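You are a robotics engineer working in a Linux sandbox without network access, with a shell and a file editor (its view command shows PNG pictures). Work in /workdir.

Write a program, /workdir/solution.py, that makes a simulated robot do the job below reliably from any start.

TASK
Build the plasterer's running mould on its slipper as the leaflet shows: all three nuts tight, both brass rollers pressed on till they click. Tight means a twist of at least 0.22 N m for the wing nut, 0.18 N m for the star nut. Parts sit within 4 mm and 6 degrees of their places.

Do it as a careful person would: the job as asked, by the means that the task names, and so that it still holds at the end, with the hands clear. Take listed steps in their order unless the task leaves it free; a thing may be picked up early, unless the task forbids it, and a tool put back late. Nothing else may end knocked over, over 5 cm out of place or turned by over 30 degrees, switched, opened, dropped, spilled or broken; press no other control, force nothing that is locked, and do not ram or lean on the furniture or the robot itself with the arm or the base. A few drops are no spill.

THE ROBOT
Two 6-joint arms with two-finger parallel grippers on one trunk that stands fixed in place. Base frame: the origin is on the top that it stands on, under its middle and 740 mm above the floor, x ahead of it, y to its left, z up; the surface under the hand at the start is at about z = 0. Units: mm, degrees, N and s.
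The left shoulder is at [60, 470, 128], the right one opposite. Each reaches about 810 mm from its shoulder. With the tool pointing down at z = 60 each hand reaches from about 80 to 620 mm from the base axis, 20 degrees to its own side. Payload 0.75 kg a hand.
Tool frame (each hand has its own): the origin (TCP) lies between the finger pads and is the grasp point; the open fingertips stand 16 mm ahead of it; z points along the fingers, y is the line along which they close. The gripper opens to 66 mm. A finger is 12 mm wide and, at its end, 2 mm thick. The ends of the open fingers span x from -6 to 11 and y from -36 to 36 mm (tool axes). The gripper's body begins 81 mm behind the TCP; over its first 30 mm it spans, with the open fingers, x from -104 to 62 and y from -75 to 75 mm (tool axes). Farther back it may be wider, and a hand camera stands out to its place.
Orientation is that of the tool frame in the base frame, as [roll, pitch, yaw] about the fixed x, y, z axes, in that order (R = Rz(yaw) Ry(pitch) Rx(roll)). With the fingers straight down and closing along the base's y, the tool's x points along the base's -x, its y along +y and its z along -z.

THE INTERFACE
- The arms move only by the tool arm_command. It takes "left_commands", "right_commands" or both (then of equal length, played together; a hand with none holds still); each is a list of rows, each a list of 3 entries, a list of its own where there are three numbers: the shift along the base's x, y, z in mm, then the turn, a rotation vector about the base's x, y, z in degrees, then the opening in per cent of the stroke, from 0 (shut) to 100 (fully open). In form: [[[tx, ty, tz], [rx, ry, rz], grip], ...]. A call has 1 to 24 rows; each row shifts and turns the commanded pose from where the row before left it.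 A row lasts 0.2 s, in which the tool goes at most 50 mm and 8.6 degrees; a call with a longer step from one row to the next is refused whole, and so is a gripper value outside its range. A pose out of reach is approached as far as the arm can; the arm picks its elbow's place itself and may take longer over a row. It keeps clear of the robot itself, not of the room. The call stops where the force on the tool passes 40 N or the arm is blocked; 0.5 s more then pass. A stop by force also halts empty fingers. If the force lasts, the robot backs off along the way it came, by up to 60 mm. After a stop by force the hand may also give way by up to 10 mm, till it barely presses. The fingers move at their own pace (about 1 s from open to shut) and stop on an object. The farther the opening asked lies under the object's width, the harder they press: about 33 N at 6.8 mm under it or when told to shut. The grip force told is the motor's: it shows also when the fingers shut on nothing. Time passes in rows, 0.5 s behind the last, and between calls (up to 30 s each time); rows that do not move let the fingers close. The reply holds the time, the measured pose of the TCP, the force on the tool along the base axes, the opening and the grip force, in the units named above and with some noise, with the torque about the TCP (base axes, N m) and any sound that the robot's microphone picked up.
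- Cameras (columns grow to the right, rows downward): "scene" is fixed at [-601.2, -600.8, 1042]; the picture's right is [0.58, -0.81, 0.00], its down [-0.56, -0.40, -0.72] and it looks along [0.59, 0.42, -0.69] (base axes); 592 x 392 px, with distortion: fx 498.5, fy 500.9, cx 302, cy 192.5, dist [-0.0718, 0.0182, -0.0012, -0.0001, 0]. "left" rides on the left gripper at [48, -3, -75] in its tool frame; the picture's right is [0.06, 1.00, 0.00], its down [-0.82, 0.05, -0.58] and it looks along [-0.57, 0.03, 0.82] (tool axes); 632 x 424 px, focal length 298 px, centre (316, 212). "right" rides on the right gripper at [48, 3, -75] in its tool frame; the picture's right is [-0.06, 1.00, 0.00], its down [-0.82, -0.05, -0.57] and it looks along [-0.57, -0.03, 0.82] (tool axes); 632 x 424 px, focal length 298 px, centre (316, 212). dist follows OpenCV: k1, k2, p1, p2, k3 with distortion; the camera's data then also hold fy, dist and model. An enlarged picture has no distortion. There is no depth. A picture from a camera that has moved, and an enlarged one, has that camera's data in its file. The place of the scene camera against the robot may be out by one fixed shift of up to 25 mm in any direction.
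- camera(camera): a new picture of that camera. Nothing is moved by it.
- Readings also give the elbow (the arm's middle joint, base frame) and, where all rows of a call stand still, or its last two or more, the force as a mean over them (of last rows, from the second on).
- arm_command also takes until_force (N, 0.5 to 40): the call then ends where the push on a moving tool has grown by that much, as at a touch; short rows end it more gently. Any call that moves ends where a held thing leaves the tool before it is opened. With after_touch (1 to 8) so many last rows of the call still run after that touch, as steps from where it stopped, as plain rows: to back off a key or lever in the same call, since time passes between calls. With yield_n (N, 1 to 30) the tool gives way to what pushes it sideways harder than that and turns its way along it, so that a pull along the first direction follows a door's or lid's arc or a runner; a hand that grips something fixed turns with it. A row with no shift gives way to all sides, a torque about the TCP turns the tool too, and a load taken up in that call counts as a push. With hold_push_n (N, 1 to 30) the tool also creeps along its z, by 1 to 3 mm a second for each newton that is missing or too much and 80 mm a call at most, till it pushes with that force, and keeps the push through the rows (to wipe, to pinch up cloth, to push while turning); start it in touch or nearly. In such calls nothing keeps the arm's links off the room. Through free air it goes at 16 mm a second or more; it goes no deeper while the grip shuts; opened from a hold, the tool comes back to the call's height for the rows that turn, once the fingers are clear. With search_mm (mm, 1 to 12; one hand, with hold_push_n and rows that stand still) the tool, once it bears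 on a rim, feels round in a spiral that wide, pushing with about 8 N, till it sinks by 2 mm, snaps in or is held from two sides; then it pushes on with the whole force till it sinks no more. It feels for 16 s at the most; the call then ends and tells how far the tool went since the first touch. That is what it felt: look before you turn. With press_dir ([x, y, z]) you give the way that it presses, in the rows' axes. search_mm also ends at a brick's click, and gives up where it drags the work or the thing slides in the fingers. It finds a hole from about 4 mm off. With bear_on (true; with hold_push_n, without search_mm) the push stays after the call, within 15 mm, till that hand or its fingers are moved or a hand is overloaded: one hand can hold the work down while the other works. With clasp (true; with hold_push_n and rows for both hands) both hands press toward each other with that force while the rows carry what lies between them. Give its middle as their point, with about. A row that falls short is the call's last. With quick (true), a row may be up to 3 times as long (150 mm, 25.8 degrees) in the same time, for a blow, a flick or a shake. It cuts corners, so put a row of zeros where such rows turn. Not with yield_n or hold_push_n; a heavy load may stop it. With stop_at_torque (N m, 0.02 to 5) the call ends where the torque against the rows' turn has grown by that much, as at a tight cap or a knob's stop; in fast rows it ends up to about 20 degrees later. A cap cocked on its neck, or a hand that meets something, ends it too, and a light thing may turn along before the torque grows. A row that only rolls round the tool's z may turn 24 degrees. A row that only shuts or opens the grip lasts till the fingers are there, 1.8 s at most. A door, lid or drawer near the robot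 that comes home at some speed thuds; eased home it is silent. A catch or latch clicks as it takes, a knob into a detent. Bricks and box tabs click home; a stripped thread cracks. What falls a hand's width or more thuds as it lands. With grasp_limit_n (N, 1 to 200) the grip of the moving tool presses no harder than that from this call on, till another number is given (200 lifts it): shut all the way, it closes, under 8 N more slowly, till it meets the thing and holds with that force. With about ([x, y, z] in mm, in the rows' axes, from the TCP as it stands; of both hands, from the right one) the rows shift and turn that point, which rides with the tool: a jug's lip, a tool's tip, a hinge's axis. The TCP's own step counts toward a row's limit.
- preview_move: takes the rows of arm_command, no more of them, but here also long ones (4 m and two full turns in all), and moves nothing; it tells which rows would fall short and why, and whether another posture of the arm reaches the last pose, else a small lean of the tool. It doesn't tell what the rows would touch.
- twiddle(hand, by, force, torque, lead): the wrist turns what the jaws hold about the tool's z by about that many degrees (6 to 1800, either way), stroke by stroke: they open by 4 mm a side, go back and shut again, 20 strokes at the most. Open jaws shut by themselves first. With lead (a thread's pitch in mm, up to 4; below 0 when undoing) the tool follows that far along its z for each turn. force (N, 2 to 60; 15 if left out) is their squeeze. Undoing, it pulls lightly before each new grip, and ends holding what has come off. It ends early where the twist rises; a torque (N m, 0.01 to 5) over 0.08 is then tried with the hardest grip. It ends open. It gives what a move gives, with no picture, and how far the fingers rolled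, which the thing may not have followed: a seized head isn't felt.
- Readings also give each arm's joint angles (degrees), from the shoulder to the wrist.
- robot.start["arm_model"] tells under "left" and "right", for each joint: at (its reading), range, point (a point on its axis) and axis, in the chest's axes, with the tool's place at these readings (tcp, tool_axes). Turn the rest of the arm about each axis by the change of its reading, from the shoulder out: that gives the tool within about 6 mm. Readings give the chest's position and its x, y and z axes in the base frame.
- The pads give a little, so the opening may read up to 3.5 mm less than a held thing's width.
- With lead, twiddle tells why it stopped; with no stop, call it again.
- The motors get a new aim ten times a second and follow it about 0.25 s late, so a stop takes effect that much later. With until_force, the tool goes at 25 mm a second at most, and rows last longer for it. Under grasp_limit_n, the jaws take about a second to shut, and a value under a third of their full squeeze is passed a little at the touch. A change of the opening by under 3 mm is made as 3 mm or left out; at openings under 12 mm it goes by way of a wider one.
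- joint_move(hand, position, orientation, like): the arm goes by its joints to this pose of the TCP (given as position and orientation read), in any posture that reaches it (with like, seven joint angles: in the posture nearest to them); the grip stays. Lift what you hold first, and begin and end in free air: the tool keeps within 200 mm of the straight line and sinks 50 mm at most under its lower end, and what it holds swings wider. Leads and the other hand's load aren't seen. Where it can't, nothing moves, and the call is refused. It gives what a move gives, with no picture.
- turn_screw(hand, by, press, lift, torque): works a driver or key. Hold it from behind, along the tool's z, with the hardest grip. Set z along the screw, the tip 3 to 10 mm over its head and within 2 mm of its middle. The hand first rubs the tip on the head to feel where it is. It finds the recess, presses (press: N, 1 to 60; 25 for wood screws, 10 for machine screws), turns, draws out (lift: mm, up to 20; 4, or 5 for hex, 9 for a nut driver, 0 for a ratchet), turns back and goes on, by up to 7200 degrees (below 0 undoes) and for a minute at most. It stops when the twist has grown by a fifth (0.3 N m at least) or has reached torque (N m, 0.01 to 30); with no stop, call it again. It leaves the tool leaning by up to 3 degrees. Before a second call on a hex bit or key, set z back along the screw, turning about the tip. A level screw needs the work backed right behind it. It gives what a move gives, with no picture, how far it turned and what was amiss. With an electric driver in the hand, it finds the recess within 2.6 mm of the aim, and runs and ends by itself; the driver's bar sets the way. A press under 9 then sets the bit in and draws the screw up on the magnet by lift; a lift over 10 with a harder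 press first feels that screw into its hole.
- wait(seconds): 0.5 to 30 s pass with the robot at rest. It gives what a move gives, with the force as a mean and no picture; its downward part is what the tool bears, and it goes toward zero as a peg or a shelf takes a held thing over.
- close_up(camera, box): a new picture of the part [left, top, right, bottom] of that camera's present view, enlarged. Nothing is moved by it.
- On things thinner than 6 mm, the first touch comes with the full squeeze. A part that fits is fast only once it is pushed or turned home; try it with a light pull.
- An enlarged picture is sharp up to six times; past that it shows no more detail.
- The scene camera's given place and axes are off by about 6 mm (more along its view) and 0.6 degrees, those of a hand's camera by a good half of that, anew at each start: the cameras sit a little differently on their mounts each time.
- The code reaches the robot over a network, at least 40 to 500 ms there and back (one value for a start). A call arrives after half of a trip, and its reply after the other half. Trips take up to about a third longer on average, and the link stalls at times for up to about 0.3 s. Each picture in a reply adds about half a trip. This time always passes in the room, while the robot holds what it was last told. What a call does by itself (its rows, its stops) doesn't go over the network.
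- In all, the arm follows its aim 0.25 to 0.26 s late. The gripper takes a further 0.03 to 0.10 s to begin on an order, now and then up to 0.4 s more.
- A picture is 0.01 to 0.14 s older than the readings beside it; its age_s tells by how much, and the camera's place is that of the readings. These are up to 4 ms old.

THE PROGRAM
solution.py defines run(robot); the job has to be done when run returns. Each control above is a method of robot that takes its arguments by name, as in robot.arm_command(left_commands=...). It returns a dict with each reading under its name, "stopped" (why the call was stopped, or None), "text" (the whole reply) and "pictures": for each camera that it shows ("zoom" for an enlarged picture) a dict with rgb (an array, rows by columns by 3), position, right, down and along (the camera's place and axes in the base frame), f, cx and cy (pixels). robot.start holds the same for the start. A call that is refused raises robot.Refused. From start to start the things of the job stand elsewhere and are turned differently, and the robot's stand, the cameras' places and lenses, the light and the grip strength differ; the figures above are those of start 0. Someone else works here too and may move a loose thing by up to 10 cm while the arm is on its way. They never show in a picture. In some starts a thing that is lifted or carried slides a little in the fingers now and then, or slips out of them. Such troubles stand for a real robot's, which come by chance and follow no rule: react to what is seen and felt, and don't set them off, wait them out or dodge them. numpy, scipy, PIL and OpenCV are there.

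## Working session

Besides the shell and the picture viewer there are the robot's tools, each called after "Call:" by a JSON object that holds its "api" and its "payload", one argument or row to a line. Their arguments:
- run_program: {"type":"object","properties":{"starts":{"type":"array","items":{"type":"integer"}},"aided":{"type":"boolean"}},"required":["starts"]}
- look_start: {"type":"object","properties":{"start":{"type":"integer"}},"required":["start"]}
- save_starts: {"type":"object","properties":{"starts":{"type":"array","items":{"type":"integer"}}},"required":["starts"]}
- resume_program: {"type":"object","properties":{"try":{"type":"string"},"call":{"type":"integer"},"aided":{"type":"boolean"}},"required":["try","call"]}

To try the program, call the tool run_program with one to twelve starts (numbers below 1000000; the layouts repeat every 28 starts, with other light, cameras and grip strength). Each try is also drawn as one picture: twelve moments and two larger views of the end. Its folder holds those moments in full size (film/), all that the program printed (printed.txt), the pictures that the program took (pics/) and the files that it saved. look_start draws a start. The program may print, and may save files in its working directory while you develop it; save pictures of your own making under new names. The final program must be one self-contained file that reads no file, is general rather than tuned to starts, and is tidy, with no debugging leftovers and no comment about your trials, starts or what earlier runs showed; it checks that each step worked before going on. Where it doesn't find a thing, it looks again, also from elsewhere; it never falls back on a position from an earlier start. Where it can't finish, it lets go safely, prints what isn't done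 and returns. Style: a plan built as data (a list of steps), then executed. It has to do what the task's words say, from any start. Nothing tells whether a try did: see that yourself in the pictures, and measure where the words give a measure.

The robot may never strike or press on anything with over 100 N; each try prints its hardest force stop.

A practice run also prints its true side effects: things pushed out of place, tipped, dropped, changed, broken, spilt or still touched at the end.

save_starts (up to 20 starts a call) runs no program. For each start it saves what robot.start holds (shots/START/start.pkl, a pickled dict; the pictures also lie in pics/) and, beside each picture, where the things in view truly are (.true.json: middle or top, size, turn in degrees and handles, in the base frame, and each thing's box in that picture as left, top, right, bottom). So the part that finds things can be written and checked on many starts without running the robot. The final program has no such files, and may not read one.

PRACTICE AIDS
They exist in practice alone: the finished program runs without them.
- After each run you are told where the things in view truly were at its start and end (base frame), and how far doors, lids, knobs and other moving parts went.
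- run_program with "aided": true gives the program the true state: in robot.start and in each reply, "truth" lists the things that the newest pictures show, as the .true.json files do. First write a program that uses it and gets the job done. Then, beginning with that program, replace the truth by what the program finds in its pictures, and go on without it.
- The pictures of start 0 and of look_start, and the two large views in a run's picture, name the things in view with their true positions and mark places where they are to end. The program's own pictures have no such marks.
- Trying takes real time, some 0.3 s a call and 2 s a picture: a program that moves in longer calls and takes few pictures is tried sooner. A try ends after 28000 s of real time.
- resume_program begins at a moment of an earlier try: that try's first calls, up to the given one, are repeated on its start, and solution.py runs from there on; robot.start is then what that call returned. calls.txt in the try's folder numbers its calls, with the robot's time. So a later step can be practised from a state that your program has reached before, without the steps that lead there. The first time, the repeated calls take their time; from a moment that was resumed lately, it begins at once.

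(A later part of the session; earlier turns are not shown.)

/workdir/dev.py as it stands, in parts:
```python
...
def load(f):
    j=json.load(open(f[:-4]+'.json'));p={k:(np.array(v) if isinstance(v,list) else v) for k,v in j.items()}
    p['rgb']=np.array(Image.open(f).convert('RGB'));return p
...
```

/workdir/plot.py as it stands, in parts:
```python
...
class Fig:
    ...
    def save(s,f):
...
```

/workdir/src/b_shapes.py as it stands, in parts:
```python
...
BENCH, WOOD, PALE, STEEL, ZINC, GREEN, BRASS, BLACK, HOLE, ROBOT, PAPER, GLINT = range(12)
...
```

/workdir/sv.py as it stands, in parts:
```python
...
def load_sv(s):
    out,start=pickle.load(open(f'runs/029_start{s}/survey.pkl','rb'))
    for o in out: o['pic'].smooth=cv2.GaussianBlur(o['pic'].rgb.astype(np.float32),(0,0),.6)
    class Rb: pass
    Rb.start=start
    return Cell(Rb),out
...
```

```bash
cd /workdir && cat devhooks.py exp2.py exp4.py sv.py t9.py off.py lg.sh
```

```text
# ================================================================ development only
import pickle, time, sys, os, traceback
from PIL import Image
np.set_printoptions(precision=2, suppress=True, linewidth=200)
LOGF = open('log.txt', 'w')
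STATE = dict(calls=0, pic=0, time=0.0, truth=None, fits=[])
def log(*a):
    print('[%d %.0fs]' % (STATE['calls'], STATE['time']), *a, file=LOGF, flush=True)
class Counted:
    def __init__(s, r): s.r = r; s.start = r.start; s.Refused = r.Refused
    def __getattr__(s, n):
        f = getattr(s.r, n)
        def g(**k):
            STATE['calls'] += 1
            t0 = time.time(); r = f(**k); STATE['in_' + n] = STATE.get('in_' + n, 0) + time.time() - t0; STATE['time'] = r.get('time', STATE['time'])
            if r.get('truth'): STATE['truth'] = r['truth']
            if r.get('pictures'): STATE['pic'] = STATE['calls']; STATE['raw'] = list(r['pictures'].values())[0]
            extra = {a: b for a, b in k.items() if 'commands' not in a}
            if n not in ('camera', 'close_up', 'preview_move'):
                lines = [l for l in r['text'].split('\n') if l and not l.startswith(('left_', 'right_', 'left joints', 'right joints', 'time', 'chest', 'truth', 'stops so far', 'stopped in'))]
                if r['stopped'] or lines or (extra and n != 'wait'): log(n, extra, 'stopped:', r['stopped'], ' | '.join(lines)[:400])
            if n == 'preview_move' and 'short' in r['text']: log('preview', r['text'][:60])
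            return r
        return g
_measure = Cell.measure
def measure(self, picture, arm, thing, *a):
    found, spread = _measure(self, picture, arm, thing, *a)
    if found is not None:
        log('  fit', STATE['pic'], arm.side, thing.name, 'q %.2f n %d' % (found.quality, found.count), 'step', found.step, 'sd', np.sqrt(np.diag(spread)))
        others = self.around(arm, thing) + ([] if thing is arm.fingers else [arm.fingers.shape])
        T = thing.pose @ nudge(found.step)
        o = Outline(picture, arm.camera.pose, (thing.solids, T), others, 5)
        os.makedirs('ov', exist_ok=True)
        if not hasattr(picture, 'ov'): picture.ov = picture.rgb.copy()
        if len(o.points):
            off, w = find_edges(picture, o, 3)
            for p, a, b in zip(o.pixels, off, w):
                cv2.circle(picture.ov, tuple(int(v) for v in np.round(p * 8)), 7, (0, 255, 255) if b > .25 and abs(a) < 1.2 else (255, 0, 255), -1, cv2.LINE_AA, 3)
        Image.fromarray(picture.ov).save('ov/%04d_%s.jpg' % (STATE['pic'], arm.side), quality=88)
        STATE['fits'].append(dict(pic=STATE['pic'], side=arm.side, kind=thing.name, T=T, cam=arm.camera.pose, q=found.quality, opening=arm.opening, tool=arm.pose,
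                                  others=[(t.name, t.pose) for t in self.things if t.known and t is not thing], arm2=(self.other(arm).opening, self.other(arm).links(self.other(arm).q))))
    return found, spread
Cell.measure = measure
_follow = Arm.follow
def follow(self, path, pace=30.0, free=True, **o):
    q0, a0, sag = self.q.copy(), self.aim.copy(), self.doubt.copy()
    r = _follow(self, path, pace, free, **o)
    STATE.setdefault('moves', []).append(dict(call=STATE['calls'], side=self.side, q0=q0, a0=a0, sag=sag, path=np.array(path), aim=self.aim.copy(), q=self.q.copy(), free=free, load=self.load and self.load.name, stopped=r['stopped'], force=r[self.side + '_force']))
    return r
Arm.follow = follow
def from_truth(cell, truth):
    used = []
    def place(kind, T, sd=(3, 3, .1, .05, .05, 1.5)):
        t = [t for t in cell.all(kind) if t not in used][0]; used.append(t); t.put(None, T, sd)
    place('tray', flat(40, -300), (1, 1, .1, .05, .05, .3)); place('socket', flat(215, 195), (1, 1, .1, .05, .05, .3)); place('hanger', flat(175, 315), (1, 1, .1, .05, .05, .3))
    place('stock', flat(215, 195, 22), (1, 1, .5, .5, .3, .5)); place('template', flat(175, 315, 14), (1, 1, .5, .5, .5, 1))
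    for t in truth:
        n = t['name']; x, y, z = t['centre']; h = t['yaw'] + 90
        for kind in ('slipper', 'brace', 'roller', 'leaflet'):
            if kind in n: place(kind, flat(x, y, 0, h), (1, 1, .1, .05, .05, .7))
        if 'star' in n: place('star nut', flat(x, y, 0, h), (1, 1, .1, .05, .05, 3))
        if 'wing' in n: place('wing nut', flat(x, y, 8, h), (1, 1, .1, .05, .05, 2))
        if 'washer' in n:
            peg = np.array([12, -260 if y > -300 else -340]); d = unit(np.r_[peg - (x, y), 0.])
            place('washer', pose((x, y, z - .5), turn(np.cross(d, Z) * t['tilt'])) @ pose((0, 0, -2.5)), (1, 1, .5, .05 + t['tilt'] / 8, .05 + t['tilt'] / 8, .1))
def checkpoint(obj, name):
    cell = obj if isinstance(obj, Cell) else obj.cell
    r = cell.robot; cell.robot = None
    pickle.dump((obj, STATE['calls']), open('ck_%04d.pkl' % STATE['calls'], 'wb')); cell.robot = r
    log('CHECKPOINT', name)
def restore(robot, path):
    obj, STATE['calls'] = pickle.load(open(path, 'rb'))
    cell = obj if isinstance(obj, Cell) else obj.cell
    cell.robot = robot
    for t in cell.things: t.solids = SHAPES[t.name]
    for a in cell.arms: a.fingers.solids = finger_shape(a.opening)
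    return obj
def finish():
    log({k: round(v) for k, v in STATE.items() if k.startswith('in_')}, 'cpu', round(time.process_time()))
    pickle.dump(STATE['fits'], open('fits.pkl', 'wb')); pickle.dump(STATE.get('moves'), open('moves.pkl', 'wb'))
_m = sys.modules['devmod'] = type(sys)('devmod')
for _k, _v in list(globals().items()):
    if isinstance(_v, type) and _v.__module__ == __name__: _v.__module__ = 'devmod'; setattr(_m, _k, _v)
def show(c,A,name,pts=None):
    p=A.snap(None if pts is None else c.frame(A,pts)); Image.fromarray(p.rgb).save('v_%04d_%s.jpg'%(STATE['calls'],name))
def run(robot):
    robot=Counted(robot);t0=time.time()
    if robot.start['time']>0:
        J=restore(robot,open('/workdir/resume.txt').read().strip());c=J.cell
    else:
        c=Cell(robot);from_truth(c,robot.start['truth']);J=Job(c);J.n=0;S=J.slipper
        for A in c.arms:
            c.go_and_see(A,at(S.pose,[[0,100*A.sign,22]]),260,slopes=(55,70),liking=lambda r:-r[0])
            c.look(A,[S]+[t for t in c.things if t is not S and t.name!='leaflet']);c.park(A)
    try:
        while J.n<len(PLAN):
            name,kind,side=PLAN[J.n];log('STEP',J.n,name,kind,side,'real %.0f'%(time.time()-t0))
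            if J.n not in SKIP: getattr(J,name)(kind,getattr(c,side))
            J.n+=1;checkpoint(J,J.n)
        for A in c.arms: c.park(A)
    except Exception: log(traceback.format_exc());print(traceback.format_exc()[-300:])
    finish();print('step',J.n,'real',time.time()-t0)
SKIP=(8,10)
VIEWS=[(260,280,310,180,-5),(270,200,310,-110,0),(250,300,310,-35,-10),(180,250,300,-150,-5)]
def run(robot):
    robot=Counted(robot);c=Cell(robot);out=[]
    for A in c.arms:
        A.line(moved(A.pose,Z*60),25)
        for k,(x,y,z,h,l) in enumerate(VIEWS):
            A.follow([A.joints(pose((x,y*A.sign,z),downward(h*A.sign,l)))]);A.pause(2)
            p=A.snap();out.append(dict(side=A.side,k=k,pic=p,read=A.read,other=c.other(A).read,mount=A.camera.local))
            if k in(0,3):
                p=A.snap(c.frame(A,np.array([[-30,-210,0],[110,-390,0],[-30,-390,0],[110,-210,0]] if A.sign<0 else [[-40,100,0],[160,100,0],[-40,340,0],[160,340,0]])))
                out.append(dict(side=A.side,k=k+10,pic=p,read=A.read,other=c.other(A).read,mount=A.camera.local))
        A.follow([A.joints(moved(c.home(A),Z*50))])
    for o in out: o['pic'].smooth=None
    pickle.dump((out,{k:v for k,v in robot.start.items()}),open('survey.pkl','wb'))
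exec(open('off.py').read())
STARTS=[28,31,32,33,34,35,36,38,39,40,41,57]
def truth_of(s):
    out=[]
    for f in ('scene','left','right'):
        for t in json.load(open(f'shots/{s%28}/pics/000_{f}.true.json'))['things']:
            if not any(u['name']==t['name'] and norm(np.subtract(u['centre'],t['centre']))<5 for u in out): out.append(t)
    if s%28==8: out.append(dict(name='thick washer',centre=[12,-260,21],yaw=-90,tilt=0))
    return out
src=open('/workdir/devhooks.py').read();exec(src[src.index('def from_truth'):src.index('def checkpoint')],globals())
def load_sv(s):
    out,start=pickle.load(open(f'runs/029_start{s}/survey.pkl','rb'))
    for o in out: o['pic'].smooth=cv2.GaussianBlur(o['pic'].rgb.astype(np.float32),(0,0),.6)
    class Rb: pass
    Rb.start=start
    return Cell(Rb),out
def enter(c,o):
    A=getattr(c,o['side']);A.note(o['read']);c.other(A).note(o['other']);return A
exec(open('sv.py').read())
D=[]
for s in STARTS[int(sys.argv[1])::2]:
    c,out=load_sv(s);from_truth(c,truth_of(s));print(s,[t.name for t in c.things if not t.known])
    for o in out:
        A=enter(c,o);p=o['pic']
        ok=[c.fit(p,A,t) for t in c.things if t.known and t.name not in('leaflet','hanger','socket')]
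        px=np.stack(np.meshgrid(np.arange(2,632,3),np.arange(2,424,3)),-1);rays=p.rays(A.camera.pose,px.reshape(-1,2))
        names=[t.name for t in c.things if t.known]
        d,wh,st,_=cast(c.around(A)+[A.fingers.shape],A.camera.pose[:3,3],rays)
        g=p.on_level(A.camera.pose,px.reshape(-1,2),0);st[(wh<0)&((g[:,0]<-45)|(g[:,0]>(560 if c.one('leaflet').known else 290))|(abs(g[:,1])>520))]=99
        st=st.reshape(px.shape[:2]).astype(np.uint8);k=np.ones((3,3),np.uint8);st[cv2.erode(st,k)!=cv2.dilate(st,k)]=99
        D.append(dict(s=s,side=o['side'],k=o['k'],st=st,tint=tints(p.smooth[2::3,2::3]),cam=A.camera.pose,ok=ok,things=[(t.name,t.pose) for t in c.things if t.known]))
    print(s,[''.join('-' if v is None else 'x' if not v else 'o' for v in d['ok']) for d in D[-12:]],flush=True)
pickle.dump(D,open('col%s.pkl'%sys.argv[1],'wb'))
# offline helpers: exec(open('off.py').read())
import os,glob,json,pickle,sys
os.environ['OMP_NUM_THREADS']='1'
exec(''.join(open(f).read() for f in sorted(glob.glob('/workdir/src/*.py'))))
from PIL import Image
np.set_printoptions(precision=2, suppress=True, linewidth=200)
rng=np.random.default_rng(0)
def load_pic(path):
    d=json.load(open(path[:-4]+'.json'));d['rgb']=np.array(Image.open(path).convert('RGB'));return Picture(d)
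def run_pics(run):
    calls=[int(l.split()[0]) for l in open(run+'/calls.txt') if l.split()[-1] in('camera','close_up')]
    files=[f for f in sorted(glob.glob(run+'/pics/*.png')) if not os.path.basename(f).startswith('000')]
    return dict(zip(calls[-len(files):],files))
def others_of(f):
    op,links=f['arm2']
    return [(SHAPES[n],T) for n,T in f['others']]+[(finger_shape(op),links[0]),(HAND,links[0]),(LINK,links[1]),(LINK,links[2]),TRUNK,(finger_shape(f['opening']),f['tool'])]
def overlay(pic,cam,body,others,im=None):
    im=pic.rgb.copy() if im is None else im
    o=Outline(pic,cam,body,others,5)
    if len(o.points):
        off,w=find_edges(pic,o,3)
        for p,a,b in zip(o.pixels,off,w): cv2.circle(im,tuple(int(v) for v in np.round(p*8)),7,(0,255,255) if b>.25 and abs(a)<1.2 else (255,0,255),-1,cv2.LINE_AA,3)
    return im
_m = sys.modules['devmod'] = type(sys)('devmod')
for _k, _v in list(globals().items()):
    if isinstance(_v, type) and _v.__module__ == __name__: setattr(_m, _k, _v)
def log(*a): print(*a)
def load_ck(path):
    obj,n=pickle.load(open(path,'rb'));cell=obj if isinstance(obj,Cell) else obj.cell
    for t in cell.things: t.solids=SHAPES[t.name]
    for a in cell.arms: a.fingers.solids = finger_shape(a.opening)
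    return obj
Cell.reaches=lambda s,a,T: True
def truth_cell(s):
    class Rb: start=pickle.load(open(f'/workdir/shots/{s}/start.pkl','rb'))
    c=Cell(Rb);d=json.load(open(f'/workdir/shots/{s}/pics/000_scene.true.json'))['things']
    src=open('/workdir/devhooks.py').read();exec(src[src.index('def from_truth'):src.index('def checkpoint')],globals());from_truth(c,d);return c
#!/bin/bash
# lg.sh run [all]: the log without the good fits
python3 - "$@" <<'P'
import sys,re
import numpy as np
for l in open('/workdir/runs/%s/log.txt'%sys.argv[1]):
    m=re.match(r'\[(\d+).*fit \d+ (\w+) (.*) q ([\d.]+) n (\d+) step \[(.*?)\] sd \[(.*?)\]',l)
    if m and len(sys.argv)<3:
        st=np.array(m[6].split(),float);sd=np.array(m[7].split(),float)
        if float(m[4])>=.7 and (np.abs(st)<2.5*sd+.15).all(): continue
    print(re.sub(r' +',' ',l.rstrip())[:200])
P
```

```bash
cd /workdir && cat > t10.py <<'E'
exec(open('sv.py').read())
for s in map(int,sys.argv[1:]):
    c,out=load_sv(s)
    ims=[o['pic'].rgb for o in out]
    rows=[np.hstack(ims[i:i+3]) for i in range(0,12,3)]
    Image.fromarray(np.vstack(rows)).save(f'v/sv{s}.jpg',quality=88)
    print([(o['side'],o['k']) for o in out])
E
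python3 t10.py 31 38
cat > t11.py <<'E'
exec(open('off.py').read())
D=pickle.load(open('col0.pkl','rb'))+pickle.load(open('col1.pkl','rb'))
N='BENCH WOOD PALE STEEL ZINC GREEN BRASS BLACK HOLE ROBOT PAPER GLINT'.split()
for k in range(12):
    rows=[];ab=[]
    for d in D:
        b=d['tint'][d['st']==0];m=d['tint'][d['st']==k]
        if len(b)>500 and len(m)>30:
            rows.append(np.r_[np.median(m,0)-np.median(b,0),m.std(0)]);ab.append(np.median(m,0))
    rows=np.array(rows);ab=np.array(ab)
    if len(rows): print(N[k],len(rows),'rel',rows[:,:3].mean(0),'sd',rows[:,:3].std(0),'abs',ab.mean(0),'sd',ab.std(0),'within',rows[:,3:].mean(0))
for s in sorted({d['s'] for d in D}):
    print(s,[np.median(d['tint'][d['st']==0],0) for d in D if d['s']==s and d['k']==0])
E
python3 t11.py
```

```text
[('left', 0), ('left', 10), ('left', 1), ('left', 2), ('left', 3), ('left', 13), ('right', 0), ('right', 10), ('right', 1), ('right', 2), ('right', 3), ('right', 13)]
[('left', 0), ('left', 10), ('left', 1), ('left', 2), ('left', 3), ('left', 13), ('right', 0), ('right', 10), ('right', 1), ('right', 2), ('right', 3), ('right', 13)]
BENCH 144 rel [0. 0. 0.] sd [0. 0. 0.] abs [ 0.16 -0.27  5.09] sd [0.04 0.04 0.13] within [0.05 0.07 0.27]
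WOOD 142 rel [ 0.24 -0.08 -0.37] sd [0.06 0.08 0.19] abs [ 0.4  -0.35  4.72] sd [0.05 0.05 0.17] within [0.06 0.08 0.36]
STEEL 36 rel [-0.12  0.17 -0.36] sd [0.02 0.03 0.28] abs [ 0.02 -0.08  4.8 ] sd [0.05 0.06 0.33] within [0.09 0.1  0.61]
ZINC 57 rel [-0.16  0.25 -0.13] sd [0.05 0.07 0.29] abs [ 0.02 -0.05  4.91] sd [0.05 0.06 0.26] within [0.04 0.06 0.21]
GREEN 139 rel [-0.3   0.08 -0.55] sd [0.04 0.04 0.37] abs [-0.13 -0.19  4.54] sd [0.04 0.05 0.45] within [0.05 0.06 0.37]
BRASS 37 rel [ 0.08 -0.44 -0.19] sd [0.03 0.05 0.12] abs [ 0.26 -0.75  4.85] sd [0.05 0.06 0.15] within [0.18 0.32 0.57]
BLACK 36 rel [-0.13  0.28 -0.99] sd [0.02 0.02 0.17] abs [ 0.05 -0.03  4.05] sd [0.04 0.03 0.2 ] within [0.05 0.06 0.44]
HOLE 14 rel [ 0.15  0.14 -2.27] sd [0.22 0.19 0.25] abs [ 0.33 -0.14  2.83] sd [0.22 0.17 0.29] within [0.12 0.09 0.13]
ROBOT 144 rel [-0.06  0.16 -1.98] sd [0.03 0.05 0.34] abs [ 0.1  -0.11  3.12] sd [0.04 0.04 0.4 ] within [0.08 0.1  0.65]
PAPER 46 rel [-0.1   0.18  0.1 ] sd [0.09 0.07 0.38] abs [ 0.07 -0.1   5.16] sd [0.08 0.07 0.39] within [0.11 0.11 0.49]
GLINT 12 rel [-0.28  0.07 -2.27] sd [0.04 0.04 0.18] abs [-0.16 -0.15  2.96] sd [0.06 0.05 0.15] within [0.09 0.09 0.61]
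28 [array([ 0.21, -0.3 ,  4.95], dtype=float32), array([ 0.12, -0.23,  5.08], dtype=float32)]
31 [array([ 0.2 , -0.36,  4.93], dtype=float32), array([ 0.19, -0.29,  5.12], dtype=float32)]
32 [array([ 0.16, -0.29,  5.17], dtype=float32), array([ 0.15, -0.25,  5.32], dtype=float32)]
33 [array([ 0.2 , -0.3 ,  4.98], dtype=float32), array([ 0.17, -0.25,  5.13], dtype=float32)]
34 [array([ 0.21, -0.32,  4.94], dtype=float32), array([ 0.11, -0.2 ,  5.19], dtype=float32)]
35 [array([ 0.13, -0.26,  4.94], dtype=float32), array([ 0.09, -0.21,  5.32], dtype=float32)]
36 [array([ 0.17, -0.3 ,  5.05], dtype=float32), array([ 0.16, -0.24,  5.04], dtype=float32)]
38 [array([ 0.21, -0.32,  4.99], dtype=float32), array([ 0.13, -0.21,  5.16], dtype=float32)]
39 [array([ 0.14, -0.3 ,  4.98], dtype=float32), array([ 0.12, -0.24,  5.06], dtype=float32)]
40 [array([ 0.17, -0.3 ,  5.13], dtype=float32), array([ 0.15, -0.24,  5.09], dtype=float32)]
41 [array([ 0.24, -0.33,  5.12], dtype=float32), array([ 0.13, -0.19,  5.23], dtype=float32)]
57 [array([ 0.18, -0.32,  4.95], dtype=float32), array([ 0.15, -0.25,  5.27], dtype=float32)]
```

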